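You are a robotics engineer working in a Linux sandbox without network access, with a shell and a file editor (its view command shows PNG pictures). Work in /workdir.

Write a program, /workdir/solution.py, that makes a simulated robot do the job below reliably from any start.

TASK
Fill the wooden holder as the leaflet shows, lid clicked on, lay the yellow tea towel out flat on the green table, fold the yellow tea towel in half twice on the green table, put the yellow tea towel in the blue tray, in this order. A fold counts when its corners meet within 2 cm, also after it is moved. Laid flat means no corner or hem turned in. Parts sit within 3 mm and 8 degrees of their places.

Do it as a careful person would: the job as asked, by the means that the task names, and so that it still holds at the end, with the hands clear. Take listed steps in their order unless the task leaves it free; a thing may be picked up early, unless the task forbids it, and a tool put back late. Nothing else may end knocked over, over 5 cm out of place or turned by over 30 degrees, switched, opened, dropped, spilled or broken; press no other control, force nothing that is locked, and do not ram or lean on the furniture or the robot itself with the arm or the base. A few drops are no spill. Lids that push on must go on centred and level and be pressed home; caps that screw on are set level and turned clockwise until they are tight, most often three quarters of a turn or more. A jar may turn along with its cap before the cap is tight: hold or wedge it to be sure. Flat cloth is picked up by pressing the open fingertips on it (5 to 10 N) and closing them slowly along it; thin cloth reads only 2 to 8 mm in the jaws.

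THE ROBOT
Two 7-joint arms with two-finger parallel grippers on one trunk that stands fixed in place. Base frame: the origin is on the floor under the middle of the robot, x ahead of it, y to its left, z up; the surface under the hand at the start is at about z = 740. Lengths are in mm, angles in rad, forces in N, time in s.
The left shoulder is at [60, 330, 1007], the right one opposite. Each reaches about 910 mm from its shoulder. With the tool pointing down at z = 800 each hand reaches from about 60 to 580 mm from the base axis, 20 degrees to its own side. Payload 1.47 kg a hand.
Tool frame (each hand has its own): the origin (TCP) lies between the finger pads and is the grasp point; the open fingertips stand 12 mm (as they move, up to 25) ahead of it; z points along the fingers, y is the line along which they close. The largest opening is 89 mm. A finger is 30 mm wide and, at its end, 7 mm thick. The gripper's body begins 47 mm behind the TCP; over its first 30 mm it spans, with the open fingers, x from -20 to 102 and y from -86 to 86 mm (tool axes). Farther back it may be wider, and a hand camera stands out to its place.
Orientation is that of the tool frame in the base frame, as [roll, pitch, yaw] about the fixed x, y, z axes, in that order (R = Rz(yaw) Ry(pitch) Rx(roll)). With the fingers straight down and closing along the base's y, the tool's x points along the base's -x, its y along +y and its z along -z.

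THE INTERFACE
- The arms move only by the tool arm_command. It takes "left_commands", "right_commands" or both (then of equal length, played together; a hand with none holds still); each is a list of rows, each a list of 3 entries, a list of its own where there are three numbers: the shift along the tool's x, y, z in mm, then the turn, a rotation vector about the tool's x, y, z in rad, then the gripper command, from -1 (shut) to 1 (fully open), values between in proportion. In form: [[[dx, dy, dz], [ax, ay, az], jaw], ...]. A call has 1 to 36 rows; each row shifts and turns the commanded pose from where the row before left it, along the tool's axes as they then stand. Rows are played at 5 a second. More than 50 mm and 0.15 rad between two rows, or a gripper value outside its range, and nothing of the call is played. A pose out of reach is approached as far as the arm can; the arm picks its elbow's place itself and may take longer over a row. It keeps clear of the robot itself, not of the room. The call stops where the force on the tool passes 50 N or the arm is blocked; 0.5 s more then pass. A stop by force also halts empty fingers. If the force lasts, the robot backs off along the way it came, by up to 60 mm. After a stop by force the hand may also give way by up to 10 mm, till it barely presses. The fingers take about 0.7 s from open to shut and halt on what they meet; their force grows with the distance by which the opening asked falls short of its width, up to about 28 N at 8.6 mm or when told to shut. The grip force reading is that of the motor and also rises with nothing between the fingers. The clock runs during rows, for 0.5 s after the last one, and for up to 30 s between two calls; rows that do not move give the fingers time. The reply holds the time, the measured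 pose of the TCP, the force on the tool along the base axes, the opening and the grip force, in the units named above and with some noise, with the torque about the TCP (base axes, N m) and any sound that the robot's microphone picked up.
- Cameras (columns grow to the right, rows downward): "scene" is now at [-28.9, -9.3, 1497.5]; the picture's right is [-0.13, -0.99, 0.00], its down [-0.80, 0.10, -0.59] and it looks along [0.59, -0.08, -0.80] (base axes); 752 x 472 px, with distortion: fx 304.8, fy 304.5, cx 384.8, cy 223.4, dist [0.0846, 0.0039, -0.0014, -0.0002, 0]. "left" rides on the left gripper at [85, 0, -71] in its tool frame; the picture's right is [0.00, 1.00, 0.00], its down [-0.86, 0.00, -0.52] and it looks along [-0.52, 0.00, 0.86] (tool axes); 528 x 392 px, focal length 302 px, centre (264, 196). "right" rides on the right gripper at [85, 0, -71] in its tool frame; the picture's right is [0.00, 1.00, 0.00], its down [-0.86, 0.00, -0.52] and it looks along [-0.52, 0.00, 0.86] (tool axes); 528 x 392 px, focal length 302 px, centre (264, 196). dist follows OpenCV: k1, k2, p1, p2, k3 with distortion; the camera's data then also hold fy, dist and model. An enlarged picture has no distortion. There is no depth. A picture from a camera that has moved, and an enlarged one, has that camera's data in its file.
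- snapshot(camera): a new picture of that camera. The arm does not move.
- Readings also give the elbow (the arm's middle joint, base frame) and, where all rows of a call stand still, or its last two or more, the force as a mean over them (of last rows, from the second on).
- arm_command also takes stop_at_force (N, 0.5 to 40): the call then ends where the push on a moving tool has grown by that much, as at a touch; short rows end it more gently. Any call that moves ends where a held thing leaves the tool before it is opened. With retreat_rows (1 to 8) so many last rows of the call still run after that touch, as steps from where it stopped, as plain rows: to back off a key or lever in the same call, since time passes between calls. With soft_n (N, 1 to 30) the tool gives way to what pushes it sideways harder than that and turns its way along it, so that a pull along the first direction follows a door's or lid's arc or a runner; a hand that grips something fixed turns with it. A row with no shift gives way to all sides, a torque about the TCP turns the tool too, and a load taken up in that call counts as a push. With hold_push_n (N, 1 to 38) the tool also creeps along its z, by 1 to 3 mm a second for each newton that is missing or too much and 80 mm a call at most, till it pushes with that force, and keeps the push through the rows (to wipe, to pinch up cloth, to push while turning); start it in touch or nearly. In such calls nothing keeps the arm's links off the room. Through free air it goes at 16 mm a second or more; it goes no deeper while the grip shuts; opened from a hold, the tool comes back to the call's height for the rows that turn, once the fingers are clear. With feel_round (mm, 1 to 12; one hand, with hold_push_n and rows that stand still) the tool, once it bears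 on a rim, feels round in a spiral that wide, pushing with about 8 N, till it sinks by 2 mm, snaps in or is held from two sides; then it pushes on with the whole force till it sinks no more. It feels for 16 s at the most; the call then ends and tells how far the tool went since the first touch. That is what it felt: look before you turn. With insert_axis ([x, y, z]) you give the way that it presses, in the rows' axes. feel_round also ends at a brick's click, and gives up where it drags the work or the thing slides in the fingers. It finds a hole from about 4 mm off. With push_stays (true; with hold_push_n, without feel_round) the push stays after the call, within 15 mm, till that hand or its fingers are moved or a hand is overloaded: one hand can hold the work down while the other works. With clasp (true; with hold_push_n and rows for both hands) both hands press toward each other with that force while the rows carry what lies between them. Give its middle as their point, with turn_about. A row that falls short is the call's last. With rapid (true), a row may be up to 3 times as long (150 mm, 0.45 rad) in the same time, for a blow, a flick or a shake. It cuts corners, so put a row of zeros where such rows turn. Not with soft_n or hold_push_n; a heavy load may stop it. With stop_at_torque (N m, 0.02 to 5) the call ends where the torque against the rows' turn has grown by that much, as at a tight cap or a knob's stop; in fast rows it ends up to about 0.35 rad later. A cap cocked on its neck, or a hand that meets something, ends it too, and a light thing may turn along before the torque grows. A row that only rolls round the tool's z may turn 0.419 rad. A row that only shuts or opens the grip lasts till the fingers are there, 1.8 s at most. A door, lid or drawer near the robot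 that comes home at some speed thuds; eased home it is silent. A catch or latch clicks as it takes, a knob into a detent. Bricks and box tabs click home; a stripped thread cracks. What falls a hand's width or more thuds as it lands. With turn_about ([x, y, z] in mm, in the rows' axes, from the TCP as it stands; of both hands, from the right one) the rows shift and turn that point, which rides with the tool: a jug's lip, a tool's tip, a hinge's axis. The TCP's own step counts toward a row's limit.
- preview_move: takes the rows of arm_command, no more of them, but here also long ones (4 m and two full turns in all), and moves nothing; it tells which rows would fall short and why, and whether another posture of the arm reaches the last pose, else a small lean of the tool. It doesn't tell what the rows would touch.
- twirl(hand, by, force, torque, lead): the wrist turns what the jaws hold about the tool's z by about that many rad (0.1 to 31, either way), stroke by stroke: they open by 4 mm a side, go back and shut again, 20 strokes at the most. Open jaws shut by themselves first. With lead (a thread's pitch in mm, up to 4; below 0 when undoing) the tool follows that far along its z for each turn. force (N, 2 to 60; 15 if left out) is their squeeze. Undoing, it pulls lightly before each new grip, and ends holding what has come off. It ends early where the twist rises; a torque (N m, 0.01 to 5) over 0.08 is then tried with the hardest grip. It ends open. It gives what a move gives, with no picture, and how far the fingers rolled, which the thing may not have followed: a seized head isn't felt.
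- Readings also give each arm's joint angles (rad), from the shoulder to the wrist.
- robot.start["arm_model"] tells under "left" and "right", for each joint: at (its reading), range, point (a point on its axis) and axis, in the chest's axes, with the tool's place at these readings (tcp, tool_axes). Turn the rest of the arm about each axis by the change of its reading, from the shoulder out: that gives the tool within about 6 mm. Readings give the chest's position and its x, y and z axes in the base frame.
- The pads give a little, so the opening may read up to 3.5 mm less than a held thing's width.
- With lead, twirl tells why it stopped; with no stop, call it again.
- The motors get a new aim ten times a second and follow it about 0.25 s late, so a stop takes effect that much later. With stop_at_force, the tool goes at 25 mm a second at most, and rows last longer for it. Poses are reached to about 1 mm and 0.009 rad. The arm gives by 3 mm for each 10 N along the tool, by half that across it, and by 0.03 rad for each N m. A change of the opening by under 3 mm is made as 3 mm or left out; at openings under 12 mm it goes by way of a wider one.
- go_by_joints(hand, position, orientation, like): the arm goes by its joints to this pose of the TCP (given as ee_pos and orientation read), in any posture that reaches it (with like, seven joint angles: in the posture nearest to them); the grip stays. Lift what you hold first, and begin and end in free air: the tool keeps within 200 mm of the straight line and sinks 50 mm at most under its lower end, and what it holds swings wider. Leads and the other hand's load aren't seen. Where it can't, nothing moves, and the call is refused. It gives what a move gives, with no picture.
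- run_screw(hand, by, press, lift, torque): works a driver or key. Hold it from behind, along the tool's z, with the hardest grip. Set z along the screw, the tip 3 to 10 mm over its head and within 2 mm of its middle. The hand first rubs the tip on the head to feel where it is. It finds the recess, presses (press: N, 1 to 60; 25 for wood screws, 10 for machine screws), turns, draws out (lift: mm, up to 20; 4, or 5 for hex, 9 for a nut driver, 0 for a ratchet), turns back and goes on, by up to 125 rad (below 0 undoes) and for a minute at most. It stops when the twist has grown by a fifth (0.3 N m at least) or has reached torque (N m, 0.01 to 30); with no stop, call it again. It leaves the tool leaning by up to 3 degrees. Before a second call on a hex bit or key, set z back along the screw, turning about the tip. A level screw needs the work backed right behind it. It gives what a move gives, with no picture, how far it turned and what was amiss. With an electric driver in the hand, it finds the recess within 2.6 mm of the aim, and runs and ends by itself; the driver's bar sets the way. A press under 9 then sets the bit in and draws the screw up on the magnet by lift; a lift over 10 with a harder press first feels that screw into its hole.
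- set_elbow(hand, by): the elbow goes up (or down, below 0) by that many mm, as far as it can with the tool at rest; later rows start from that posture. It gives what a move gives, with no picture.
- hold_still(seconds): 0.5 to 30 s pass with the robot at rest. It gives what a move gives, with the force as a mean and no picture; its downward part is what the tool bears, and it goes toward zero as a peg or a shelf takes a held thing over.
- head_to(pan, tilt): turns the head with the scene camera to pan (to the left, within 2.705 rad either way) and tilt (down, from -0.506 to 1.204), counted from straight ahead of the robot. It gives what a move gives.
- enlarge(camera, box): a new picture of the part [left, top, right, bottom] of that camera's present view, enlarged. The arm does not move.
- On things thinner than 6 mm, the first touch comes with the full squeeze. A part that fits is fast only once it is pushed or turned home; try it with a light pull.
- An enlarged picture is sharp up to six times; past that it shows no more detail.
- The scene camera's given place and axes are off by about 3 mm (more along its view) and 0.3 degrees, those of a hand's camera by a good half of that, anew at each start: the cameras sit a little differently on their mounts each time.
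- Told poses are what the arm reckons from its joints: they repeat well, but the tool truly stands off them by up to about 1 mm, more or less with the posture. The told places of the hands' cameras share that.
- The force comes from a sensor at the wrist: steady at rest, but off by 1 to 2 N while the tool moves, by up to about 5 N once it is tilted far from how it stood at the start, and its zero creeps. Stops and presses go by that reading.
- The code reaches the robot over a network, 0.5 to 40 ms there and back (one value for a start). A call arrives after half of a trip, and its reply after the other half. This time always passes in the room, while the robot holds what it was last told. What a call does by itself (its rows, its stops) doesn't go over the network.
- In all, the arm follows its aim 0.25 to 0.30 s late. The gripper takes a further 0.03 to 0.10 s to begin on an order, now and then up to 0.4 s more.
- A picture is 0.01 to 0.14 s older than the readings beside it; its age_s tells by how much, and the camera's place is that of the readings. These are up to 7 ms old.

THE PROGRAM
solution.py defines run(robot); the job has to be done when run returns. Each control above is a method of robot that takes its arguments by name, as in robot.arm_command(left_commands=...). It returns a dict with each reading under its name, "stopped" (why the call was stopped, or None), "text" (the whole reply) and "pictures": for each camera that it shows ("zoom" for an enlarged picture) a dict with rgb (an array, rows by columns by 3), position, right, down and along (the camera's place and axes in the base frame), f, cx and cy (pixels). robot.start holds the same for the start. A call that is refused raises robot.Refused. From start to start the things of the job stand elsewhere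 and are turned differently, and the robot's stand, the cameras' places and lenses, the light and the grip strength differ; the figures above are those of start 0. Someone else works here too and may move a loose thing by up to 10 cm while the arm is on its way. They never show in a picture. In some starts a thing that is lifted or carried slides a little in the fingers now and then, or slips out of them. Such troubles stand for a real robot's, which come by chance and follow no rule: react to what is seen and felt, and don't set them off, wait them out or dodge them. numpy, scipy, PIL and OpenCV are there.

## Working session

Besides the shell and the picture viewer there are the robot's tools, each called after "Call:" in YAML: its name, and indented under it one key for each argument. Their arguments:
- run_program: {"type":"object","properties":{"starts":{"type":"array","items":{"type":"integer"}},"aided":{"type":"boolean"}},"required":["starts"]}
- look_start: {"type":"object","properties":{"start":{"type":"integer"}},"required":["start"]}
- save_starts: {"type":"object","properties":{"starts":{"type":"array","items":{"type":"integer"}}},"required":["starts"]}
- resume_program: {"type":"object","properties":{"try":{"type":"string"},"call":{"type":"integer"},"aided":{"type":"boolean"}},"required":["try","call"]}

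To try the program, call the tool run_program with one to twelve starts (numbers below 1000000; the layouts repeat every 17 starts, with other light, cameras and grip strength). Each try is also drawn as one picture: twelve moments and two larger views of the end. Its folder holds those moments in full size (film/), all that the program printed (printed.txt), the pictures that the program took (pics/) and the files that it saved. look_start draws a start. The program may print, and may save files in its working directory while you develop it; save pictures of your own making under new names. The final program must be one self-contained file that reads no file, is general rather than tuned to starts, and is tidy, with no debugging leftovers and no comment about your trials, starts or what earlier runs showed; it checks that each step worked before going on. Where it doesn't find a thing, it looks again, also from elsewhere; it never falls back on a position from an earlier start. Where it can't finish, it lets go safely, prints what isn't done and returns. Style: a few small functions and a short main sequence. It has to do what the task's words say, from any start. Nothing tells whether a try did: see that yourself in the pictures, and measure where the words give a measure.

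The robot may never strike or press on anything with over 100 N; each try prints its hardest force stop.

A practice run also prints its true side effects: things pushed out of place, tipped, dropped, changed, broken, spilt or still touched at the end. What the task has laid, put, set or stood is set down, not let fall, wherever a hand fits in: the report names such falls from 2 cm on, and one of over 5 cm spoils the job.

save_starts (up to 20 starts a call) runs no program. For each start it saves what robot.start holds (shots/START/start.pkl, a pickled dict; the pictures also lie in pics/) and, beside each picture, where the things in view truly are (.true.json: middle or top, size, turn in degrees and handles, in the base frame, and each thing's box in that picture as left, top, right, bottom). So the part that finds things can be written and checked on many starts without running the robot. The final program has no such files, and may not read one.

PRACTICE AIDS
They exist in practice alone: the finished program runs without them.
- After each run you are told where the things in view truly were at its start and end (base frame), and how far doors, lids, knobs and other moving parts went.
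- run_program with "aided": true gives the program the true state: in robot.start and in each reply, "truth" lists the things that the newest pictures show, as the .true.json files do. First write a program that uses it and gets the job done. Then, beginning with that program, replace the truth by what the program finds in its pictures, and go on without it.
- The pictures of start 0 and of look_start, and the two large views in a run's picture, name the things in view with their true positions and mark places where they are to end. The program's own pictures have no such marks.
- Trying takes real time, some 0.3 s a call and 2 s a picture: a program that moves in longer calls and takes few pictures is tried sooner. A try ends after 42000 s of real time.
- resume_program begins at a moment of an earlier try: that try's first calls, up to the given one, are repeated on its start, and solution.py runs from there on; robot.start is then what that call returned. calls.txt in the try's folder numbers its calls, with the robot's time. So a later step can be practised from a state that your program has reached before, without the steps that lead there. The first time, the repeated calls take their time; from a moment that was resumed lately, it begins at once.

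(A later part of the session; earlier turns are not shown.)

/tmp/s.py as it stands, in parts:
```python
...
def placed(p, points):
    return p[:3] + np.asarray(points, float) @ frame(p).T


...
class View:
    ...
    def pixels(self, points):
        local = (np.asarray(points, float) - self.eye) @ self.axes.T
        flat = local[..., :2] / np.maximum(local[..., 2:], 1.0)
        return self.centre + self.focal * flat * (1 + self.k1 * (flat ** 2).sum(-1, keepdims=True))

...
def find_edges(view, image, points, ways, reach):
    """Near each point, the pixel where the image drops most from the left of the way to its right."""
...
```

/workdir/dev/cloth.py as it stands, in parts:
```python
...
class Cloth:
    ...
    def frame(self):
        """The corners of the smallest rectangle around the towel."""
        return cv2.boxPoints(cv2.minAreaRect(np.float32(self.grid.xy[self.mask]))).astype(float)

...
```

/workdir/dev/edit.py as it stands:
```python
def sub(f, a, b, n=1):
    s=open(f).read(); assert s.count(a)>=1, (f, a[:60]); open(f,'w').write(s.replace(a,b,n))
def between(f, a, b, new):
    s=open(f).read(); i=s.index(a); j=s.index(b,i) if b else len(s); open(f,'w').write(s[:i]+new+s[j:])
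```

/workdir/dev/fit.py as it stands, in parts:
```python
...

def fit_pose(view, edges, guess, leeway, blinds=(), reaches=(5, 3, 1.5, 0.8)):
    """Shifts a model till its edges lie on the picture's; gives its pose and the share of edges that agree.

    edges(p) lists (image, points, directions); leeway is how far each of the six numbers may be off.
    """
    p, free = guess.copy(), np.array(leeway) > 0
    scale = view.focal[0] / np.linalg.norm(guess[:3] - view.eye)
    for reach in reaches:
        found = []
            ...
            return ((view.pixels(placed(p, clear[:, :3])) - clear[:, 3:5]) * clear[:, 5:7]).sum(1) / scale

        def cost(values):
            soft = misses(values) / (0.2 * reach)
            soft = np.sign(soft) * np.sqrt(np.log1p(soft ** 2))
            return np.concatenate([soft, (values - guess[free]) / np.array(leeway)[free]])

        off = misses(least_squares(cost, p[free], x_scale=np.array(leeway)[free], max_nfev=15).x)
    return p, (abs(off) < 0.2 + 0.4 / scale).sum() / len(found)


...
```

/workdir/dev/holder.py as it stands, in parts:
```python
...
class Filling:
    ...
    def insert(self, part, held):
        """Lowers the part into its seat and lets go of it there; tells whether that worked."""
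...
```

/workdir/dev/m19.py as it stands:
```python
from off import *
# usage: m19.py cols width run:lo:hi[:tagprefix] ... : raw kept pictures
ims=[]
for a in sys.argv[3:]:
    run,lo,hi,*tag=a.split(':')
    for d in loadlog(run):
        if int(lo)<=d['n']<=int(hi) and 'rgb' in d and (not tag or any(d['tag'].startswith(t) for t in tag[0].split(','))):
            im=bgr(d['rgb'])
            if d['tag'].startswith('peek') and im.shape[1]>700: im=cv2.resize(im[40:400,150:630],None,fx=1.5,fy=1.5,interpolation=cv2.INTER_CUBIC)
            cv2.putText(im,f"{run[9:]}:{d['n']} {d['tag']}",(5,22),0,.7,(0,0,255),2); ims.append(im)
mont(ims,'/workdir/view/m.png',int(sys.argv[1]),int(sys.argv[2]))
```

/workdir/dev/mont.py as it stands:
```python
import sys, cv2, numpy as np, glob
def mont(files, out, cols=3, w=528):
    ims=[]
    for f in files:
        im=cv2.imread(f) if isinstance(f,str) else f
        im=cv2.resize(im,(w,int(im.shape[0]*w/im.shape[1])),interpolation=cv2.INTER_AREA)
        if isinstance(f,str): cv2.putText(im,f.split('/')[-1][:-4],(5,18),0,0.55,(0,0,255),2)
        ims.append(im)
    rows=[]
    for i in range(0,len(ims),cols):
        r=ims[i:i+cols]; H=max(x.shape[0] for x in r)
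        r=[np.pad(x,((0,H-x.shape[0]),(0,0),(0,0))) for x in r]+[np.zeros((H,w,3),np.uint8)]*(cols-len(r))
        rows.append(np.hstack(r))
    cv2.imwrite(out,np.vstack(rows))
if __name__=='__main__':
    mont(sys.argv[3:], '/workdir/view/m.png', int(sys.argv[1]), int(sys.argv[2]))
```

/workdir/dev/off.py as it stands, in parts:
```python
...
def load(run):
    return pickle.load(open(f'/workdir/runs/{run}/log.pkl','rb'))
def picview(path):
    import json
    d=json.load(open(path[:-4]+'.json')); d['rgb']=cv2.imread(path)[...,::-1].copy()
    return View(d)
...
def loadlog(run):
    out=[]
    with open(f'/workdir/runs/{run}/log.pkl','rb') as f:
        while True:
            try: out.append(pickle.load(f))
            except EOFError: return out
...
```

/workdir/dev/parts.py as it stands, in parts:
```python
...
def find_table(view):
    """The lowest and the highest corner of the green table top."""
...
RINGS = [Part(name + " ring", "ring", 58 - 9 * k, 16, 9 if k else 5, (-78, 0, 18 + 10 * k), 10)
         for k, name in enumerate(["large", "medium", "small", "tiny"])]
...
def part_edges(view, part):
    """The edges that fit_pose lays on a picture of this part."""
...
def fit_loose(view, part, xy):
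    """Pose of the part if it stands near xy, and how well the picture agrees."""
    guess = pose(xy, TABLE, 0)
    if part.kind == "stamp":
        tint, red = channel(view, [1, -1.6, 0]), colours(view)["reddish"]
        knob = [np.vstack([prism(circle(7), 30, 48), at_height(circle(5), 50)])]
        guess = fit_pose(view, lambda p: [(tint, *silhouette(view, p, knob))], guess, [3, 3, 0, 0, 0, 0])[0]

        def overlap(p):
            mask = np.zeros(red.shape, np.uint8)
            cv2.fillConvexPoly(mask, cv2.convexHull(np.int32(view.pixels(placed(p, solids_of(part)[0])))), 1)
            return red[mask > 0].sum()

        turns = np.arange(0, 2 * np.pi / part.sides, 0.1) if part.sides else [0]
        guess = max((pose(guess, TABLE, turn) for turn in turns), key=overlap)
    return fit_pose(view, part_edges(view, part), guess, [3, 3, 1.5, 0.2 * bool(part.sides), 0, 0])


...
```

```bash
cd /workdir; ls runs/039_start93/pics | tail -30; grep -n "enlarge" runs/039_start93/calls.txt | tail -5 | cut -c1-160; cd dev; python3 m31.py
```

```text
097_zoom.json
097_zoom.png
100_left.json
100_left.png
102_left.json
102_left.png
105_left.json
105_left.png
107_left.json
107_left.png
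108_zoom.json
108_zoom.png
110_left.json
110_left.png
113_left.json
113_left.png
114_zoom.json
114_zoom.png
116_left.json
116_left.png
118_left.json
118_left.png
119_zoom.json
119_zoom.png
122_left.json
122_left.png
124_left.json
124_left.png
125_zoom.json
125_zoom.png
82:82 96.4 s enlarge
91:91 108.6 s enlarge
96:96 113.3 s enlarge
101:101 117.2 s enlarge
106:106 122.9 s enlarge
place [625.   0.] 0.0 25.0
0 375.0 [250.   0.] 0 72.0
place [555.  -5.] 0.0 -15.73
1 325.0 [230.  -5.] 0 -16.0
place [625.   0.] 0.0 25.0
2 375.0 [250.   0.] 0 28.0
place [525.   0.] 0.0 25.0
3 275.0 [250.   0.] 0 104.0
place [680.  30.] -0.07 19.56
4 425.0 [255.  30.] -4 20.0
place [675. -65.] 0.0 25.0
5 425.0 [250. -65.] 0 30.0
place [530. -25.] -0.14 0.76
6 275.0 [255. -25.] -8 1.0
place [575. -20.] 0.0 25.0
7 325.0 [250. -20.] 0 28.0
place [525.  20.] 0.0 25.0
8 275.0 [250.  20.] 0 29.0
place [675. -25.] 0.0 25.0
9 425.0 [250. -25.] 0 30.0
place [675.  -5.] 0.0 25.0
10 425.0 [250.  -5.] 0 30.0
place [675.   0.] 0.0 25.0
11 425.0 [250.   0.] 0 32.0
place [575.   0.] 0.0 25.0
12 325.0 [250.   0.] 0 53.0
place [ 525. -135.] 0.0 25.0
13 275.0 [ 250. -135.] 0 26.0
place [625.   0.] 0.0 25.0
14 375.0 [250.   0.] 0 108.0
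place [675.  -5.] 0.0 25.0
15 425.0 [250.  -5.] 0 26.0
place [625.   0.] 0.0 25.0
16 375.0 [250.   0.] 0 72.0
```

View /workdir/view/m.png

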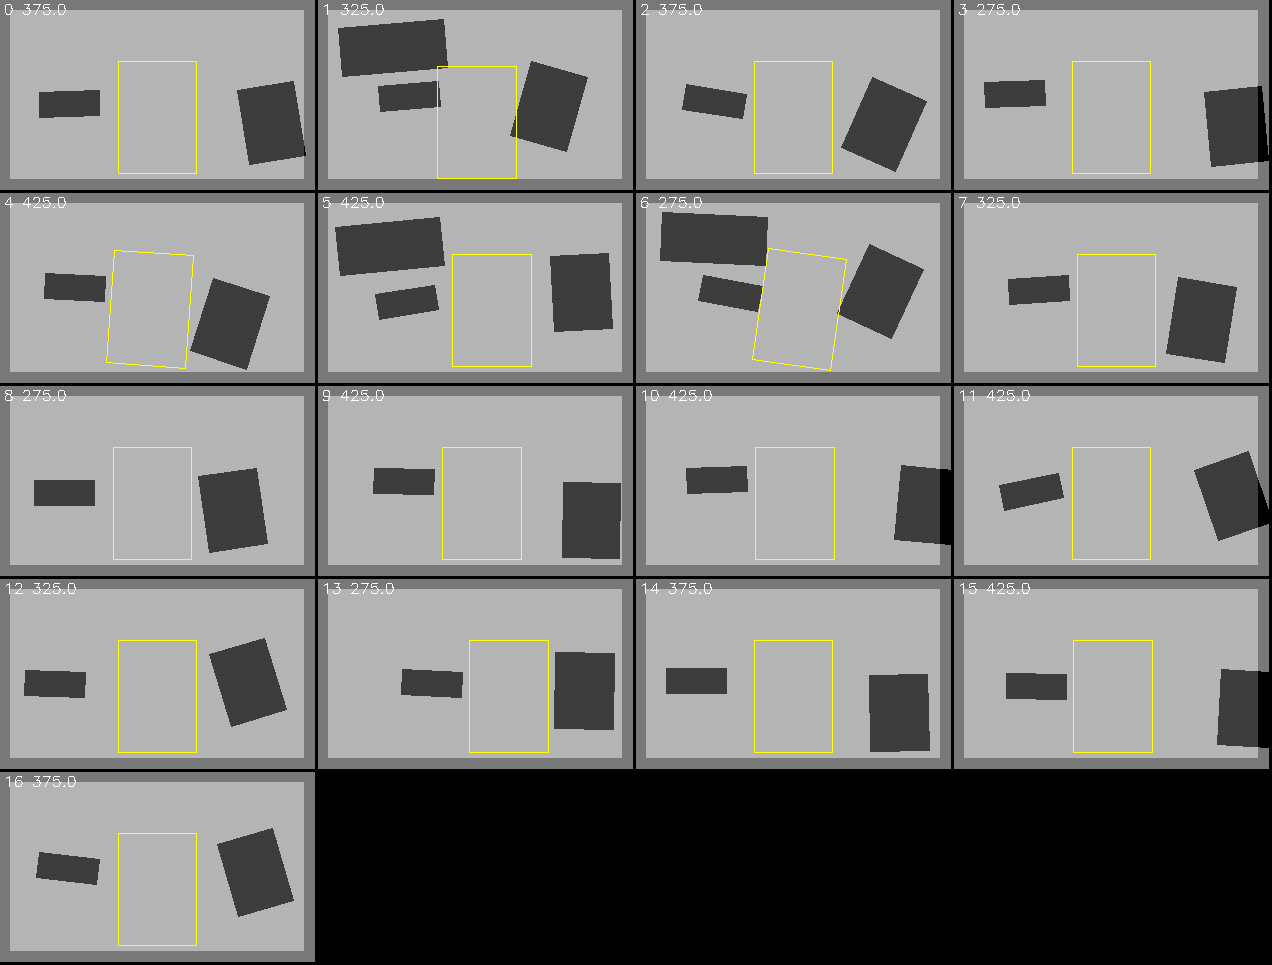

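```bash
cd /workdir; python3 - <<'E'
import cv2,numpy as np
p='runs/039_start93/pics/'
ims=[cv2.imread(p+f) for f in ('107_left.png','108_zoom.png')]
print([i.shape for i in ims])
ims=[cv2.resize(i,(600,int(600*i.shape[0]/i.shape[1]))) for i in ims]
H=min(i.shape[0] for i in ims)
cv2.imwrite('view/m.png',np.hstack([i[:H] for i in ims]))
E
```

```text
[(392, 528, 3), (392, 528, 3)]
```

View /workdir/view/m.png

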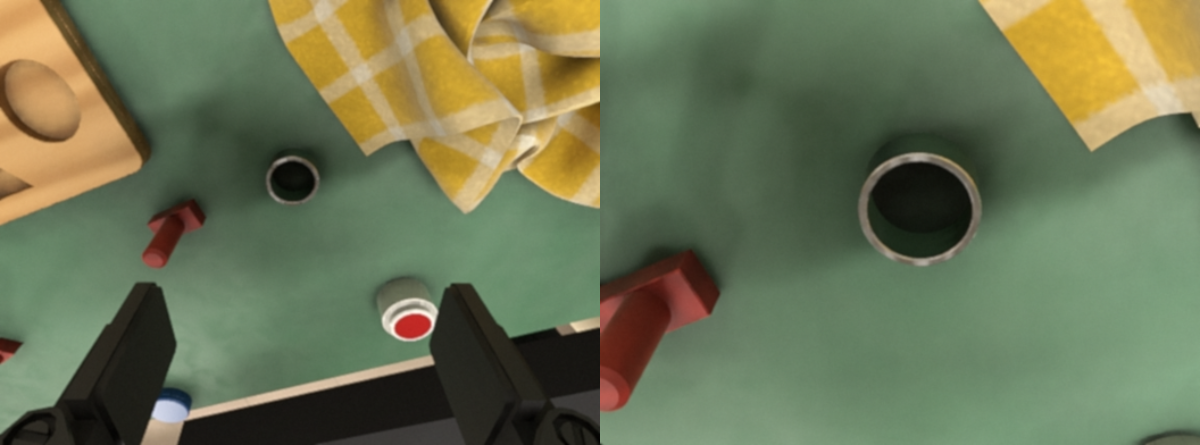

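```bash
cd /workdir/dev; cat > /tmp/t5.py <<'E'
import sys; sys.path.insert(0,'/workdir/dev')
from off import *
for f in ('108','114','119'):
    v=picview(f'/workdir/runs/039_start93/pics/{f}_zoom.png')
    part=RINGS[3]
    p,s=fit_loose(v,part,np.array([475.,175]))
    out=[]
    for img,pts,ways in part_edges(v,part)(p):
        px,n,st,ins=find_edges(v,img,placed(p,pts),ways@frame(p).T,0.8)
        sc=v.focal[0]/np.linalg.norm(p[:3]-v.eye)
        off=((v.pixels(placed(p,pts))-px)*n).sum(1)/sc
        out.append((np.percentile(off,[10,50,90]),np.median(st)))
    print(p,s,sc,out)
E
python3 /tmp/t5.py; grep -h "inspect tiny" ../runs/03[6-9]*/notes.txt | awk '{print $NF}' | sort -n | tr '\n' ' '; echo;  grep -h "inspect small" ../runs/03[6-9]*/notes.txt | awk '{print $NF}' | sort -n | tr '\n' ' '; echo; grep -h "inspect .* stamp" ../runs/03[6-9]*/notes.txt | awk '{print $NF}' | sort -n | head -20| tr '\n' ' '; echo;  grep -h "inspect \(lid\|dye\)" ../runs/03[6-9]*/notes.txt | awk '{print $NF}' | sort -n | head -20| tr '\n' ' '
```

```text
[474.78 174.81 739.     0.     0.     0.  ] 0.475 3.17950216563691 [(array([-0.6 , -0.11,  0.48]), np.float32(26.980297)), (array([-0.84, -0.46,  0.06]), np.float32(53.56943))]
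[474.88 174.94 739.72   0.     0.     0.  ] 0.4625 3.187969910022806 [(array([-0.6 , -0.19,  0.09]), np.float32(29.125984)), (array([-0.83, -0.5 , -0.  ]), np.float32(51.911255))]
[474.88 174.61 739.81   0.     0.     0.  ] 0.4625 3.2037925794666138 [(array([-0.66, -0.13,  0.37]), np.float32(28.395742)), (array([-0.89, -0.47,  0.05]), np.float32(49.205215))]
0.44 0.46 0.46 0.46 0.47 0.5 0.62 0.68 0.69 0.75 0.85 0.85 0.86 0.91 0.94 0.95 0.97 0.97 1.0 
0.59 0.6 0.76 0.8 0.89 0.9 0.9 0.91 0.91 0.93 0.94 0.95 
0.16 0.29 0.33 0.87 0.9 0.94 0.96 0.98 0.99 0.99 0.99 0.99 0.99 1.0 1.0 1.0 1.0 1.0 1.0 1.0 
0.85 0.89 0.89 0.91 0.91 0.92 0.92 0.92 0.92 0.92 0.93 0.94 0.95 0.95 0.96 0.97 0.97 0.98 0.99 0.99 
```

```bash
cd /workdir; python3 - <<'E'
import sys; sys.path.insert(0,'dev')
from edit import *
sub('dev/fit.py','reaches=(5, 3, 1.5, 0.8)):','reaches=(5, 3, 1.5, 0.8), slack=0.2):')
sub('dev/fit.py','(abs(off) < 0.2 + 0.4 / scale)','(abs(off) < slack + 0.4 / scale)')
sub('dev/parts.py','''    return fit_pose(view, part_edges(view, part), guess, [3, 3, 1.5, 0.2 * bool(part.sides), 0, 0])''','''    slack = 0.6 if part.kind == "ring" else 0.2  # blur widens a thin, bright rim
    return fit_pose(view, part_edges(view, part), guess, [3, 3, 1.5, 0.2 * bool(part.sides), 0, 0], slack=slack)''')
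E
cat > /tmp/t5.py <<'E'
import sys; sys.path.insert(0,'/workdir/dev')
from off import *
import re
for run in sorted(glob.glob('/workdir/runs/039*'))[:12]:
    txt=open(run+'/notes.txt').read()
    zs=sorted(glob.glob(run+'/pics/*_zoom.png'))[:14]
    vs=[picview(z) for z in zs]
    out=[]
    for m in list(re.finditer(r'inspect (\w+) ring \[ *(\S+) +(\S+)',txt))[:5]:
        xy=np.array([float(m[2]),float(m[3])])
        v=min(vs,key=lambda v:np.linalg.norm(v.pixels(np.r_[xy,765.])-[264,196])+1000*(v.eye[2]>1000))
        out.append(m[1][0]+str([round(fit_loose(v,r,xy)[1],2) for r in RINGS]).replace('np.float64',''))
    print(run[-3:],*out)
E
python3 /tmp/t5.py; grep -n -A8 "^\[342" runs/039_start91/notes.txt | cut -c1-220; grep -n "stop" runs/039_start97/notes.txt | grep -v "down \[" | cut -c1-200 | head; grep -n -i "force" runs/039_start97/calls.txt | cut -c1-200 | head
```

```text
100 l[(1.0), (0.45), 0.0, 0.0] m[(0.22), (1.0), (0.24), (0.19)] m[(0.31), (1.0), (0.41), (0.15)] s[(0.06), (0.28), (1.0), (0.41)] t[0.0, 0.0, (0.35), (1.0)]
t85 l[(1.0), (0.36), (0.14), (0.12)] m[(0.38), (1.0), (0.35), 0.0] m[(0.37), (1.0), (0.28), (0.2)] s[0.0, (0.28), (1.0), (0.39)] t[0.0, 0.0, (0.28), (1.0)]
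t86 l[(1.0), (0.26), (0.15), (0.14)] m[(0.21), (1.0), (0.3), (0.15)] s[(0.09), (0.2), (0.99), (0.29)] t[0.0, 0.0, (0.2), (1.0)]
t87 l[(1.0), (0.28), (0.16), (0.12)] l[(1.0), (0.3), (0.18), 0.0] m[(0.23), (1.0), (0.25), (0.14)] s[(0.09), (0.28), (0.94), (0.28)] t[0.0, 0.0, (0.18), (0.85)]
t88 l[(0.97), (0.32), (0.16), (0.16)] m[(0.2), (1.0), (0.3), (0.24)] s[0.0, (0.21), (1.0), (0.28)] t[(0.11), (0.14), (0.26), (0.72)]
t89 l[(1.0), (0.35), (0.12), (0.11)] l[(1.0), (0.36), (0.14), (0.14)] m[(0.39), (1.0), (0.26), 0.0] s[(0.06), (0.31), (1.0), (0.36)] t[0.0, 0.0, (0.35), (1.0)]
t91 l[(1.0), (0.34), (0.14), (0.12)] m[(0.35), (1.0), (0.4), (0.15)] s[(0.09), (0.35), (0.99), (0.39)] t[0.0, 0.0, (0.34), (1.0)] t[0.0, 0.0, (0.29), (1.0)]
t92 l[(1.0), (0.35), (0.15), (0.11)] m[(0.34), (1.0), (0.39), (0.14)] s[(0.14), (0.32), (1.0), (0.4)] t[0.0, 0.0, (0.3), (1.0)]
t93 l[(1.0), (0.28), (0.16), 0.0] l[(1.0), (0.29), (0.16), (0.14)] m[(0.21), (1.0), (0.26), (0.14)] s[(0.06), (0.28), (1.0), (0.25)] t[0.0, 0.0, (0.19), (0.79)]
t94 l[(1.0), (0.38), (0.15), (0.14)] m[(0.32), (1.0), (0.39), (0.15)] s[(0.09), (0.35), (1.0), (0.34)] t[0.0, 0.0, (0.25), (1.0)]
t97 l[(1.0), (0.34), (0.22), (0.15)] m[(0.24), (1.0), (0.3), (0.15)] s[(0.12), (0.21), (1.0), (0.28)] t[0.0, (0.1), (0.21), (1.0)]
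t98 l[(1.0), (0.29), (0.22), (0.14)] m[(0.21), (1.0), (0.29), (0.24)] s[(0.11), (0.18), (1.0), (0.31)] t[(0.12), 0.0, (0.19), (1.0)]
102:[342 596s] OBSERVE area 144 [316. 445. 309. 448.] [0.71, 0.67, 0.43, 0.32] [[743, -245, 741], [783, 64, 741], [340, 134, 741], [302, -181, 741]] open 0.98 top 772.0 sides [312. 448. 317. 446.] diag [553. 540.]
103:[342 596s] STAGE 0
104-[344 601s]    band 458.99 1.9
105-[344 601s] side left [566.    98.48] [-1.81  4.73] 1.44 [[743, -245, 741], [783, 64, 741], [340, 134, 741], [302, -181, 741]] open 0.98 top 772.0 sides [312. 448. 317. 446.] diag [553. 540.]
106-[347 608s]    band 455.92 -3.66
107-[347 608s] side right [ 526.53 -211.55] [-2.35  2.42] -1.7 [[743, -245, 741], [783, 64, 741], [340, 134, 741], [302, -181, 741]] open 0.98 top 772.0 sides [312. 448. 317. 446.] diag [553. 540.]
108-[352 615s] NOT DOWN [np.float64(2.9700000000000273), np.float64(26.970000000000027)]
109-[358 621s] OBSERVE area 143 [316. 444. 311. 448.] [0.69, 0.64, 0.52, 0.4] [[743, -246, 741], [783, 64, 741], [341, 134, 741], [303, -181, 741]] open 0.98 top 771.0 sides [313. 448. 317. 445.] diag [553. 539.]
110-[358 621s] STAGE 0
111-[360 626s]    band 458.22 1.51
111:[351 507s] ASTRAY 86.9 {'left': array([ -0.1 ,  -0.1 , -86.9 ,  -0.  ,   0.36,  -0.05])} stops so far: 2, the hardest at 51 N
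```

```bash
cd /workdir; for s in 85 88 92 97; do echo == $s; awk '/STAGE 0/{p=1} p' runs/039_start$s/notes.txt | grep -v "band\|place\|side \|release at" | cut -c1-250; done
```

```text
== 85
[484 896s] STAGE 0
[496 924s] PINCHED left+right 36 0 8 ok [2.4, 1.9] [2.4, 1.9] [-1.45  0.    0.01] [-1.45  0.   -0.  ]
[498 930s]   draped 270.6 [[596, 20, 784], [603, -289, 767], [635, -287, 768], [596, 16, 783]] open 0.1 top 1006.0 sides [310.  32. 306.   4.] diag [310. 305.]
[508 950s] FOLD1 area 73 [322. 223. 304. 227.] [0.82, 0.75, 0.64, 0.05] [[452, 240, 742], [376, -67, 742], [375, -75, 741], [453, 234, 741]] open 0.51 top 753.0 sides [316.   8. 319.   6.] diag [324. 311.]
[508 950s] STAGE 1
[522 976s] PINCHED left+right 78 14 8 ok [3.5, 4.1] [3.5, 4.1] [-0.25  0.25 -0.07] [-0.25 -0.   -0.  ]
[526 977s] RIDGE left seen [135.5 123.5] [121.  119.5] true [-119.  122.  136. -116.] w 3.5 4.1
[529 983s]   draped 166.07 [[485, 167, 802], [477, 165, 797], [490, 158, 780], [487, 162, 799]] open 0.06 top 960.0 sides [10. 23. 20.  6.] diag [24. 11.]
[532 991s]   folded 166.07 3.5 4.1 [[429, -36, 742], [414, -43, 742], [398, -50, 741], [425, -41, 743]] open 0.24 top 786.0 sides [17. 17. 29.  6.] diag [34. 11.]
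[540 1002s] FOLD2 area 40 [225. 158. 222. 180.] [0.81, 0.73, 0.7, 0.24, 0.02] [[428, -36, 743], [414, -44, 743], [398, -50, 741], [425, -41, 743]] open 0.27 top 758.0 sides [16. 17. 29.  6.] diag [33. 11.]
[540 1002s] STAGE 2
[540 1002s] tray [ 593.2  -457.35] 0.15 {'name': 'tray', 'top': [600.0, -458.0, 744.0], 'size': [229.0, 299.0], 'yaw': -82.0}
[546 1015s]   turned [[682, -155, 743], [671, -144, 743], [663, -127, 741], [676, -152, 743]] open 0.27 top 756.0 sides [16. 19. 28.  7.] diag [34.  9.]
[551 1022s] PINCHED right 78 14 8 ok [7.3] [6.8] [0.16 0.   0.01]
[552 1022s]   gathered [[676, -151, 742], [657, -140, 744], [652, -123, 741], [670, -148, 743]] open 0.18 top 797.0 sides [22. 18. 31.  7.] diag [37. 15.]
[555 1027s]   in the tray [[685, -333, 748], [659, -333, 771], [648, -327, 781], [678, -332, 753]] open 0.16 top 797.0 sides [35. 16. 41.  9.] diag [50. 26.]
[564 1036s] TRAY area 29 [124. 216.  79. 213.] [0.31, 0.25, 0.2, 0.13, 0.02] [[686, -336, 747], [659, -334, 769], [649, -330, 780], [679, -332, 748]] open 0.19 top 783.0 sides [35. 15. 44.  8.] diag [50. 29.]
[564 1036s] real 3489.68
== 88
[392 753s] STAGE 0
[404 788s] PINCHED left+right 36 0 8 ok [2.3, 2.9] [2.3, 2.9] [-1.57 -0.   -0.01] [1.58 0.   0.  ]
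[406 793s]   draped 264.9 [[521, -268, 783], [544, 43, 782], [549, 47, 784], [560, -263, 784]] open 0.06 top 1010.0 sides [312.   7. 310.  39.] diag [316. 306.]
[416 812s] FOLD1 area 74 [317. 227. 316. 226.] [0.77, 0.77, 0.76, 0.73] [[285, -90, 747], [347, 218, 745], [351, 222, 741], [284, -88, 741]] open 0.51 top 747.0 sides [314.   7. 317.   6.] diag [319. 312.]
[416 812s] STAGE 1
[430 842s] PINCHED left+right 78 14 8 ok [6.4, 4.3] [4.3, 4.3] [-0.21  0.24 -0.05] [-0.22  0.    0.  ]
[434 843s] RIDGE left seen [118.5 108. ] [121.5 119.5] true [ 117. -103. -107.  115.] w 4.3 4.3
[437 850s]   draped 164.24 [[361, 155, 803], [397, 148, 807], [388, 154, 799], [387, 151, 798]] open 0.06 top 961.0 sides [37. 13.  3. 27.] diag [27. 14.]
[440 860s]   folded 164.24 4.3 4.1 [[315, -88, 749], [328, -87, 741], [317, -89, 743], [315, -90, 745]] open 0.23 top 784.0 sides [15. 11.  3.  4.] diag [ 6. 14.]
[448 871s] FOLD2 area 39 [228. 160. 226. 166.] [0.81, 0.79, 0.77, 0.75] [[316, -88, 749], [327, -87, 741], [317, -89, 743], [315, -90, 745]] open 0.26 top 764.0 sides [14. 10.  3.  5.] diag [ 6. 13.]
[448 871s] STAGE 2
[448 871s] tray [ 482.58 -504.  ] 0.09 {'name': 'tray', 'top': [488.0, -502.0, 744.0], 'size': [229.0, 299.0], 'yaw': -84.0}
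[454 885s]   turned [[562, -190, 751], [566, -191, 741], [562, -183, 744], [561, -184, 745]] open 0.26 top 762.0 sides [11.  9.  2.  9.] diag [10.  9.]
[459 895s] PINCHED right 78 14 8 ok [8.4] [8.4] [ 0.09 -0.    0.  ]
[460 895s]   gathered [[562, -196, 750], [567, -197, 741], [563, -188, 744], [563, -189, 746]] open 0.18 top 798.0 sides [10. 10.  2.  8.] diag [10. 10.]
[463 900s]   in the tray [[562, -395, 755], [564, -383, 745], [560, -385, 748], [562, -387, 750]] open 0.18 top 796.0 sides [16.  5.  3.  9.] diag [12.  7.]
[472 909s] TRAY area 29 [128. 211. 143. 203.] [0.17, 0.1, 0.09, 0.07, 0.05] [[564, -394, 755], [564, -383, 745], [561, -385, 748], [564, -386, 749]] open 0.18 top 789.0 sides [15.  5.  3. 10.] diag [12.  5.]
[472 909s] real 3169.95
== 92
[319 542s] STAGE 0
[331 577s] PINCHED left+right 36 0 8 ok [2.7, 2.4] [2.7, 2.4] [-1.78 -0.   -0.  ] [ 1.38 -0.   -0.  ]
[333 582s]   draped 266.61 [[557, -174, 785], [623, 128, 783], [593, 137, 782], [557, -171, 783]] open 0.06 top 1010.0 sides [309.  31. 310.   4.] diag [313. 306.]
[343 601s] FOLD1 area 73 [312. 227. 313. 226.] [0.74, 0.74, 0.73, 0.62] [[397, -217, 741], [332, 92, 741], [333, 93, 743], [395, -216, 743]] open 0.51 top 747.0 sides [316.   2. 315.   3.] diag [317. 314.]
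[343 601s] STAGE 1
[357 629s] PINCHED right+left 78 14 8 ok [3.7, 4.8] [3.7, 4.8] [0.2  0.25 0.05] [ 0.2 -0.  -0. ]
[361 630s] RIDGE right seen [122.5 118.5] [126.  125.5] true [-120.  116.  114. -117.] w 3.7 4.8
[364 637s]   draped 160.63 [[438, -150, 796], [437, -149, 802], [419, -156, 806], [439, -154, 809]] open 0.07 top 959.0 sides [ 6. 20. 20. 14.] diag [22.  9.]
[367 644s]   folded 160.63 4.4 3.7 [[366, -175, 741], [366, -178, 742], [369, -180, 743], [379, -181, 741]] open 0.24 top 781.0 sides [ 3.  4. 10. 14.] diag [ 6. 13.]
[375 655s] FOLD2 area 39 [222. 167. 225. 159.] [0.79, 0.69, 0.65, 0.55] [[365, -174, 741], [366, -177, 742], [370, -179, 744], [379, -181, 741]] open 0.27 top 764.0 sides [ 3.  5. 10. 16.] diag [ 8. 14.]
[375 655s] STAGE 2
[375 655s] tray [ 530.77 -360.79] -0.15 {'name': 'tray', 'top': [534.0, -361.0, 744.0], 'size': [229.0, 299.0], 'yaw': -99.0}
[381 669s]   turned [[480, -53, 741], [475, -56, 742], [473, -60, 744], [471, -64, 741]] open 0.26 top 768.0 sides [ 6.  5.  5. 14.] diag [10.  9.]
[386 675s] PINCHED right 78 14 8 ok [7.1] [6.1] [-0.15  0.   -0.  ]
[387 675s]   gathered [[474, -66, 741], [471, -69, 742], [468, -73, 745], [467, -79, 741]] open 0.18 top 791.0 sides [ 4.  6.  7. 15.] diag [10. 11.]
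[390 680s]   in the tray [[455, -263, 746], [450, -268, 747], [451, -271, 751], [457, -265, 745]] open 0.18 top 792.0 sides [ 7.  5. 10.  3.] diag [10.  8.]
[399 689s] TRAY area 27 [141. 204. 106. 206.] [0.72, 0.54, 0.31, 0.23, 0.1] [[455, -263, 746], [449, -267, 747], [448, -270, 752], [457, -266, 745]] open 0.19 top 792.0 sides [ 7.  6. 12.  4.] diag [12.  8.]
[399 689s] real 2252.93
== 97
[553 1066s] STAGE 0
[565 1102s] PINCHED left+right 36 0 8 ok [2.7, 2.0] [2.7, 2.0] [-1.57 -0.   -0.  ] [1.57 0.   0.  ]
[567 1107s]   draped 261.46 [[555, -185, 787], [560, 126, 783], [562, 132, 785], [555, -177, 784]] open 0.06 top 1010.0 sides [311.   7. 309.   9.] diag [317. 303.]
[577 1126s] FOLD1 area 74 [314. 225. 308. 230.] [0.84, 0.76, 0.67, 0.18] [[337, -91, 746], [402, 216, 742], [407, 220, 741], [335, -88, 745]] open 0.51 top 764.0 sides [314.   6. 316.   4.] diag [319. 311.]
[577 1126s] STAGE 1
[591 1157s] PINCHED left+right 78 14 8 ok [7.4, 3.5] [6.6, 3.5] [-0.21  0.25 -0.05] [-0.21 -0.    0.  ]
[595 1158s] RIDGE left seen [124.  119.5] [120.5 121. ] true [ 118. -103. -114.  116.] w 6.6 3.5
[598 1165s]   draped 159.4 [[426, 152, 805], [439, 147, 804], [436, 149, 794], [429, 144, 798]] open 0.06 top 959.0 sides [14. 11.  9. 11.] diag [15. 12.]
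[601 1172s]   folded 159.4 5.9 3.5 [[370, 54, 749], [379, 54, 741], [367, 51, 744], [367, 49, 746]] open 0.23 top 782.0 sides [12. 13.  3.  7.] diag [ 7. 14.]
[609 1183s] FOLD2 area 37 [222. 162. 211. 149.] [0.76, 0.56, 0.38, 0.25] [[370, 53, 749], [379, 54, 741], [367, 51, 744], [366, 49, 746]] open 0.24 top 772.0 sides [12. 13.  3.  6.] diag [ 6. 15.]
[609 1183s] STAGE 2
[609 1183s] tray [ 625.37 -359.68] 0.3 {'name': 'tray', 'top': [630.0, -362.0, 744.0], 'size': [229.0, 299.0], 'yaw': -73.0}
[615 1197s]   turned [[656, -45, 750], [659, -51, 741], [652, -41, 744], [651, -41, 747]] open 0.25 top 764.0 sides [11. 13.  3.  7.] diag [ 8. 14.]
[620 1203s] PINCHED right 78 14 8 ok [9.0] [6.6] [ 0.3 -0.   0. ]
[621 1203s]   gathered [[656, -56, 749], [663, -62, 741], [656, -50, 744], [654, -50, 747]] open 0.17 top 797.0 sides [12. 14.  4.  7.] diag [ 8. 16.]
[624 1208s]   in the tray [[681, -246, 758], [681, -241, 746], [680, -239, 749], [679, -241, 755]] open 0.16 top 795.0 sides [13.  4.  6.  6.] diag [11.  9.]
[633 1216s] TRAY area 28 [136. 205. 127. 187.] [0.38, 0.28, 0.16, 0.12, 0.03] [[682, -245, 758], [681, -242, 746], [681, -239, 749], [680, -242, 755]] open 0.18 top 789.0 sides [12.  4.  7.  5.] diag [11.  9.]
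[633 1216s] real 4127.17
```

```bash
cd /workdir; sed -n 104,114p runs/039_start97/notes.txt | cut -c1-330; sed -n 340,357p runs/039_start97/calls.txt | cut -c1-200; grep -h "SLID" runs/039*/notes.txt | cut -c1-230; grep -h "stopped\|ASTRAY" runs/039_start98/notes.txt | grep -v "down \[" | head -4 | cut -c1-420; grep -h "place" runs/039_start98/notes.txt | tail -3; cd dev; python3 m19.py 3 480 039_start98:350:367 039_start97:340:356
```

```text
[328 448s] PINCHED left+right 40 0 8 ok [4.7, 4.7] [3.1, 4.3] [-0.16  0.39 -0.06] [-0.13 -0.   -0.  ]
[330 456s]   stretched 196.87 420 [[462, 139, 866], [366, -101, 856], [446, -151, 1202], [449, 86, 1203]] open 0.09 top 1233.0 sides [259. 359. 237. 341.] diag [444. 403.]
[332 468s]    release at [array([778.09, 141.42,  41.22]), array([777.89, -55.78,  42.3 ])]
[340 482s] OBSERVE area 111 [262. 438. 262. 395.] [0.67, 0.34, 0.07, 0.05, 0.04] [[451, 238, 741], [419, 20, 743], [778, -82, 771], [778, 179, 743]] open 0.71 top 783.0 sides [220. 374. 262. 332.] diag [459. 393.]
[340 482s] HOLD hem same l 5.22 l1.0 [472.0, 206.0] miss 38 r1.0 [669.0, 176.0] miss 108 [-0.15  0.4  -0.06] [-0.15  0.64 -0.1 ]
[348 504s] PINCHED left+right 40 0 8 EMPTY [12.9, 13.7] [2.7, 0.0] [-0.13  0.36 -0.05] [-0.14  0.67 -0.05]
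[348 504s]    release at [array([479.45, 210.83,  20.17]), array([704.27, 191.02,  25.88])]
[351 507s] ASTRAY 86.9 {'left': array([ -0.1 ,  -0.1 , -86.9 ,  -0.  ,   0.36,  -0.05])} stops so far: 2, the hardest at 51 N
[356 514s] OBSERVE area 109 [260. 438. 259. 381.] [0.41, 0.18, 0.07, 0.07, 0.03] [[458, 257, 741], [418, 42, 743], [773, -73, 768], [773, 185, 743]] open 0.7 top 785.0 sides [219. 374. 259. 323.] diag [457. 383.]
[356 514s] HOLD hem flip l 5.19 l1.0 [440.0, 23.0] miss 28 r1.0 [710.0, -28.0] miss 77 [-0.2   0.39 -0.08] [-0.2   0.1  -0.02]
[364 539s] PINCHED left+right 40 0 8 ok [4.7, 6.2] [4.3, 6.2] [-0.2   0.4  -0.08] [-0.2   0.1  -0.02]
340 482.6 s enlarge
341 486.5 s arm_command
342 491.2 s arm_command
343 492.2 s arm_command
344 494.3 s arm_command
345 495.2 s arm_command
346 497.0 s arm_command
347 502.1 s arm_command
348 503.6 s arm_command
349 505.1 s arm_command
350 505.8 s arm_command
351 506.6 s arm_command
352 508.9 s go_by_joints
353 510.4 s arm_command
354 514.1 s go_by_joints
355 514.1 s snapshot
356 514.2 s enlarge
357 518.3 s arm_command
[576 1050s] SLID [array([129.9 ,  -0.38,   2.66,   0.  ,  -0.  ,   0.  ]), array([131.52,  -0.68,   2.13,   0.  ,  -0.  ,   0.  ])] [array([0.5, 0. , 0.2]), array([-0.1, -1.2,  2.2])]
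[652 1227s] SLID [array([130.12,  -0.11,   2.36,   0.  ,  -0.  ,   0.  ]), array([131.61,   1.08,   1.93,  -0.  ,   0.  ,   0.  ])] [array([0.3, 0.2, 0.7]), array([-0.5, -1. ,  3.1])]
[477 886s] SLID [array([145.69,  -0.15,   1.9 ,  -0.  ,  -0.  ,  -0.  ]), array([145.08,   0.43,   0.85,  -0.01,   0.  ,   0.  ])] [array([-1. ,  0.2,  1.4]), array([-1.1,  0. ,  3.7])]
[356 662s] SLID [array([120.94,  -8.69,   0.58,   0.  ,   0.01,  -0.  ]), array([121.11,  -7.53,   1.4 ,   0.  ,   0.  ,   0.  ])] [array([-1.8,  0.4,  5.7]), array([-1.8, -0.2,  5.8])]
[443 898s] SLID [array([120.74,  -9.29,   0.68,   0.  ,  -0.  ,  -0.01]), array([121.71,  -7.83,   1.5 ,  -0.  ,  -0.  ,   0.01])] [array([-1.3,  0.3,  5.6]), array([-1.2,  0.5,  5.8])]
[531 1134s] SLID [array([121.24,  -8.19,   0.68,  -0.  ,   0.01,  -0.  ]), array([121.81,  -7.93,   1.5 ,   0.  ,   0.  ,   0.  ])] [array([-1.4,  0.5,  5.2]), array([-1.5,  0.5,  5.9])]
[309 473s] SLID [array([145.06, -26.27,  31.69,   0.  ,  -0.  ,   0.  ]), array([173.23, -37.91,   0.89,  -0.  ,  -0.  ,   0.01])] [array([-2.2,  0.2,  1.9]), array([-0.5, -0.6,  3.2])]
[453 864s] SLID [array([147.86, -27.21,  32.86,  -0.  ,   0.  ,  -0.  ]), array([173.73, -36.38,   0.99,  -0.  ,   0.  ,   0.  ])] [array([-2.2,  0.5,  1.7]), array([-1. , -0.4,  3.3])]
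[580 1218s] SLID [array([146.86, -26.71,  31.26,   0.  ,   0.  ,  -0.  ]), array([172.83, -37.48,   1.29,  -0.  ,  -0.  ,  -0.  ])] [array([-2.1,  0.8,  2.1]), array([-1.2, -1. ,  2.7])]
[385 743s] SLID [array([146.37,  -1.76,   0.18,   0.  ,   0.  ,  -0.  ]), array([145.18,  -0.4 ,   1.4 ,   0.  ,   0.01,   0.  ])] [array([-1.3,  0.7,  5.9]), array([-1.7,  0.2,  5.8])]
[464 927s] SLID [array([129.8 ,   0.66,   1.4 ,  -0.  ,   0.  ,  -0.  ]), array([131.51,   1.01,   1.  ,  -0.  ,  -0.  ,   0.  ])] [array([-1.1,  0.4,  2.2]), array([0.6, 0.1, 3. ])]
[469 942s] SLID [array([136.02,   0.06,   1.08,   0.  ,  -0.  ,  -0.  ]), array([135.59,   0.7 ,   1.  ,   0.  ,   0.  ,   0.  ])] [array([-0.6,  0.6,  2.6]), array([ 0. , -1.3,  3.5])]
[546 1054s] SLID [array([135.95,  -1.22,   1.14,   0.  ,  -0.  ,   0.  ]), array([135.51,   0.77,   0.53,  -0.  ,  -0.01,  -0.  ])] [array([-0.4,  0.3,  5. ]), array([-0.7,  0.3,  5.6])]
[360 640s] SLID [array([130.03,  -1.01,   0.88,  -0.  ,   0.  ,  -0.  ]), array([129.47,   1.1 ,   0.7 ,  -0.  ,  -0.  ,   0.  ])] [array([-1.1,  0.6,  5.3]), array([-1. , -0.7,  5.7])]
[409 764s] SLID [array([130.13,  -1.21,   0.68,  -0.  ,  -0.  ,   0.  ]), array([129.97,  -0.2 ,   0.5 ,   0.  ,   0.  ,   0.01])] [array([-0.8,  0.3,  6.4]), array([-1.5, -0.8,  6. ])]
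[458 891s] SLID [array([131.83,  -1.11,   0.78,   0.  ,   0.  ,  -0.  ]), array([129.97,   0.6 ,   0.7 ,   0.  ,   0.  ,  -0.  ])] [array([-1. ,  0.6,  6.1]), array([-1.3, -0.9,  6.1])]
[507 1014s] SLID [array([131.33,  -1.21,   0.98,   0.  ,   0.  ,  -0.01]), array([129.67,   1.1 ,   0.8 ,   0.  ,  -0.  ,   0.  ])] [array([-1.1,  0.1,  6. ]), array([-1.6, -0.7,  6. ])]
[556 1135s] SLID [array([130.13,  -1.21,   0.78,  -0.  ,  -0.  ,  -0.  ]), array([129.47,  -0.2 ,   0.5 ,   0.  ,  -0.  ,   0.  ])] [array([-1.1, -1. ,  6.2]), array([-1.3, -0.3,  6.2])]
[349 624s] ASTRAY 53.04 {'left': array([20.07,  1.24, 39.  ,  0.  ,  0.  , -0.01]), 'right': array([28.07, -0.64, 45.  ,  0.  ,  0.  ,  0.01])} head pan, tilt: [-0.171, 0.984]
[349 624s] stopped None
[398 746s] ASTRAY 51.2 {'left': array([19.47,  0.16, 40.  ,  0.  ,  0.  , -0.  ]), 'right': array([24.97, -0.16, 44.7 ,  0.  , -0.  ,  0.  ])} head pan, tilt: [-0.171, 0.984]
[398 746s] stopped None
[444 859s] place [ 500.03 -140.  ] 0.0 10.0
[493 982s] place [ 500.03 -140.  ] 0.0 10.0
[542 1102s] place [ 500.03 -140.  ] 0.0 10.0
```

View /workdir/view/m.png

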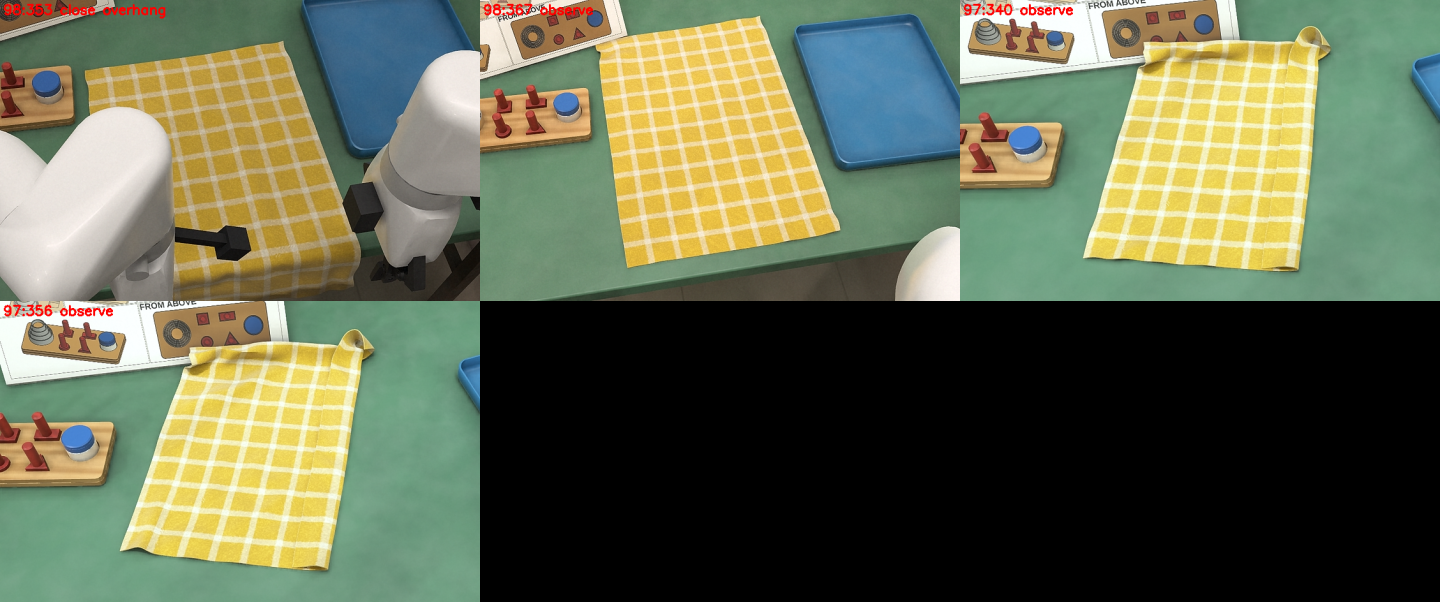

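```bash
cd /workdir/dev; cat > /tmp/t6.py <<'E'
import sys; sys.path.insert(0,'/workdir/dev')
from off import *
import re,json
FR={0:375,1:325,2:375,3:275,4:425,5:425,6:275,7:325,8:275,9:425,10:425,11:425,12:325,13:275,14:375,15:425,16:375}
for run in sorted(glob.glob('/workdir/runs/039*')):
    txt=open(run+'/notes.txt').read(); s=int(run.split('start')[1])
    m=re.search(r'scene error \[(.*?)\]',txt)
    if not m: continue
    err=np.array(m[1].split(),float)
    L=[d for d in loadlog(os.path.basename(run)) if d['tag']=='observe']
    f=sorted(glob.glob(run+'/pics/*_scene.png'))
    v=picview(f[2]); t0=find_table(v); v.eye-=err; t=find_table(v)
    T=json.load(open(f'/workdir/shots/{s%17}/pics/000_scene.true.json'))['things']; tb=[x for x in T if x['name']=='green table'][0]
    print(s,FR[s%17],err,np.round(t0[0][0]-FR[s%17],1),np.round(t[0][0]-FR[s%17],1),t,tb['top'],tb['size'],tb.get('yaw'))
E
python3 /tmp/t6.py; cd /workdir; grep -h "OBSERVE" runs/039_start98/notes.txt | tail -4 | cut -c1-200
```

```text
100 425 [-1.77  5.84  1.59] -4.3 -4.2 (array([ 420.81, -692.  ]), array([1113.,  493.])) [765.0, -100.0, 740.0] [1180.0, 680.0] -90.0
85 375 [ 1.25  1.83 -6.9 ] -10.6 -7.5 (array([ 367.46, -647.  ]), array([1053.,  547.])) [715.0, -50.0, 740.0] [1180.0, 680.0] -90.0
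86 325 [ 1.57  3.39 -3.71] -7.5 -7.5 (array([ 317.5, -599. ]), array([1011.,  592.])) [665.0, 0.0, 740.0] [1180.0, 680.0] -90.0
87 375 [ 1.99  4.53 -8.31] -7.4 -7.3 (array([ 367.68, -602.  ]), array([1062.,  595.])) [715.0, 0.0, 740.0] [1180.0, 680.0] -90.0
88 275 [12.18 -2.36 -4.83] -0.8 -9.9 (array([ 265.12, -644.  ]), array([966., 544.])) [615.0, -50.0, 740.0] [1180.0, 680.0] -90.0
89 425 [-1.03 -1.07 -6.92] -10.4 -4.5 (array([ 420.5, -596. ]), array([1113.,  598.])) [765.0, 0.0, 740.0] [1180.0, 680.0] -90.0
91 275 [-1.74 -1.21  1.46] -4.1 -1.1 (array([ 273.95, -647.  ]), array([969., 547.])) [615.0, -50.0, 740.0] [1180.0, 680.0] -90.0
92 325 [8.35 2.24 1.8 ] 2.1 -6.9 (array([ 318.12, -593.  ]), array([1017.,  592.])) [665.0, 0.0, 740.0] [1180.0, 680.0] -90.0
94 425 [-0.28 -2.52 -0.32] -4.3 -4.2 (array([ 420.81, -644.  ]), array([1116.,  547.])) [765.0, -50.0, 740.0] [1180.0, 680.0] -90.0
97 325 [ 8.69  6.85 -3.34] -0.8 -6.9 (array([ 318.08, -641.  ]), array([1011.,  544.])) [665.0, -50.0, 740.0] [1180.0, 680.0] -90.0
98 275 [12.55 -3.57 -8.08] -1.0 -10.0 (array([ 265.04, -695.  ]), array([960., 496.])) [615.0, -100.0, 740.0] [1180.0, 680.0] -90.0
[514 1024s] OBSERVE area 146 [310. 456. 320. 456.] [0.68, 0.61, 0.41, 0.04] [[748, -305, 748], [739, 5, 741], [297, 10, 741], [297, -301, 744]] open 0.99 top 755.0 sides [310. 442. 311. 451.] diag [55
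[532 1073s] OBSERVE area 136 [314. 426. 315. 435.] [0.77, 0.62, 0.33, 0.03] [[295, -282, 741], [330, 31, 741], [722, -11, 753], [678, -314, 744]] open 0.93 top 761.0 sides [315. 394. 306. 384.] diag [
[563 1145s] OBSERVE area 146 [312. 452. 319. 450.] [0.79, 0.61, 0.39, 0.06, 0.04] [[299, -294, 741], [294, 19, 741], [734, 26, 743], [751, -284, 742]] open 0.99 top 754.0 sides [313. 440. 310. 452.] d
[582 1195s] OBSERVE area 136 [313. 423. 317. 441.] [0.67, 0.65, 0.2, 0.08, 0.03] [[683, -321, 745], [725, -12, 745], [344, 59, 741], [293, -252, 741]] open 0.93 top 759.0 sides [312. 388. 315. 396.] d
```

```bash
cd /workdir/dev; python3 m19.py 5 330 "039_start88:440:480:fold2,close,tray" "039_start92:370:400:fold2,close,tray" "039_start97:605:640:fold2,close,tray" "039_start85:535:570:fold2,close,tray"; ls ../runs/039_start88; tail -5 ../runs/039_start88/printed.txt
```

```text
calls.txt
film
film.png
log.pkl
notes.txt
pics
printed.txt
solution.py
```

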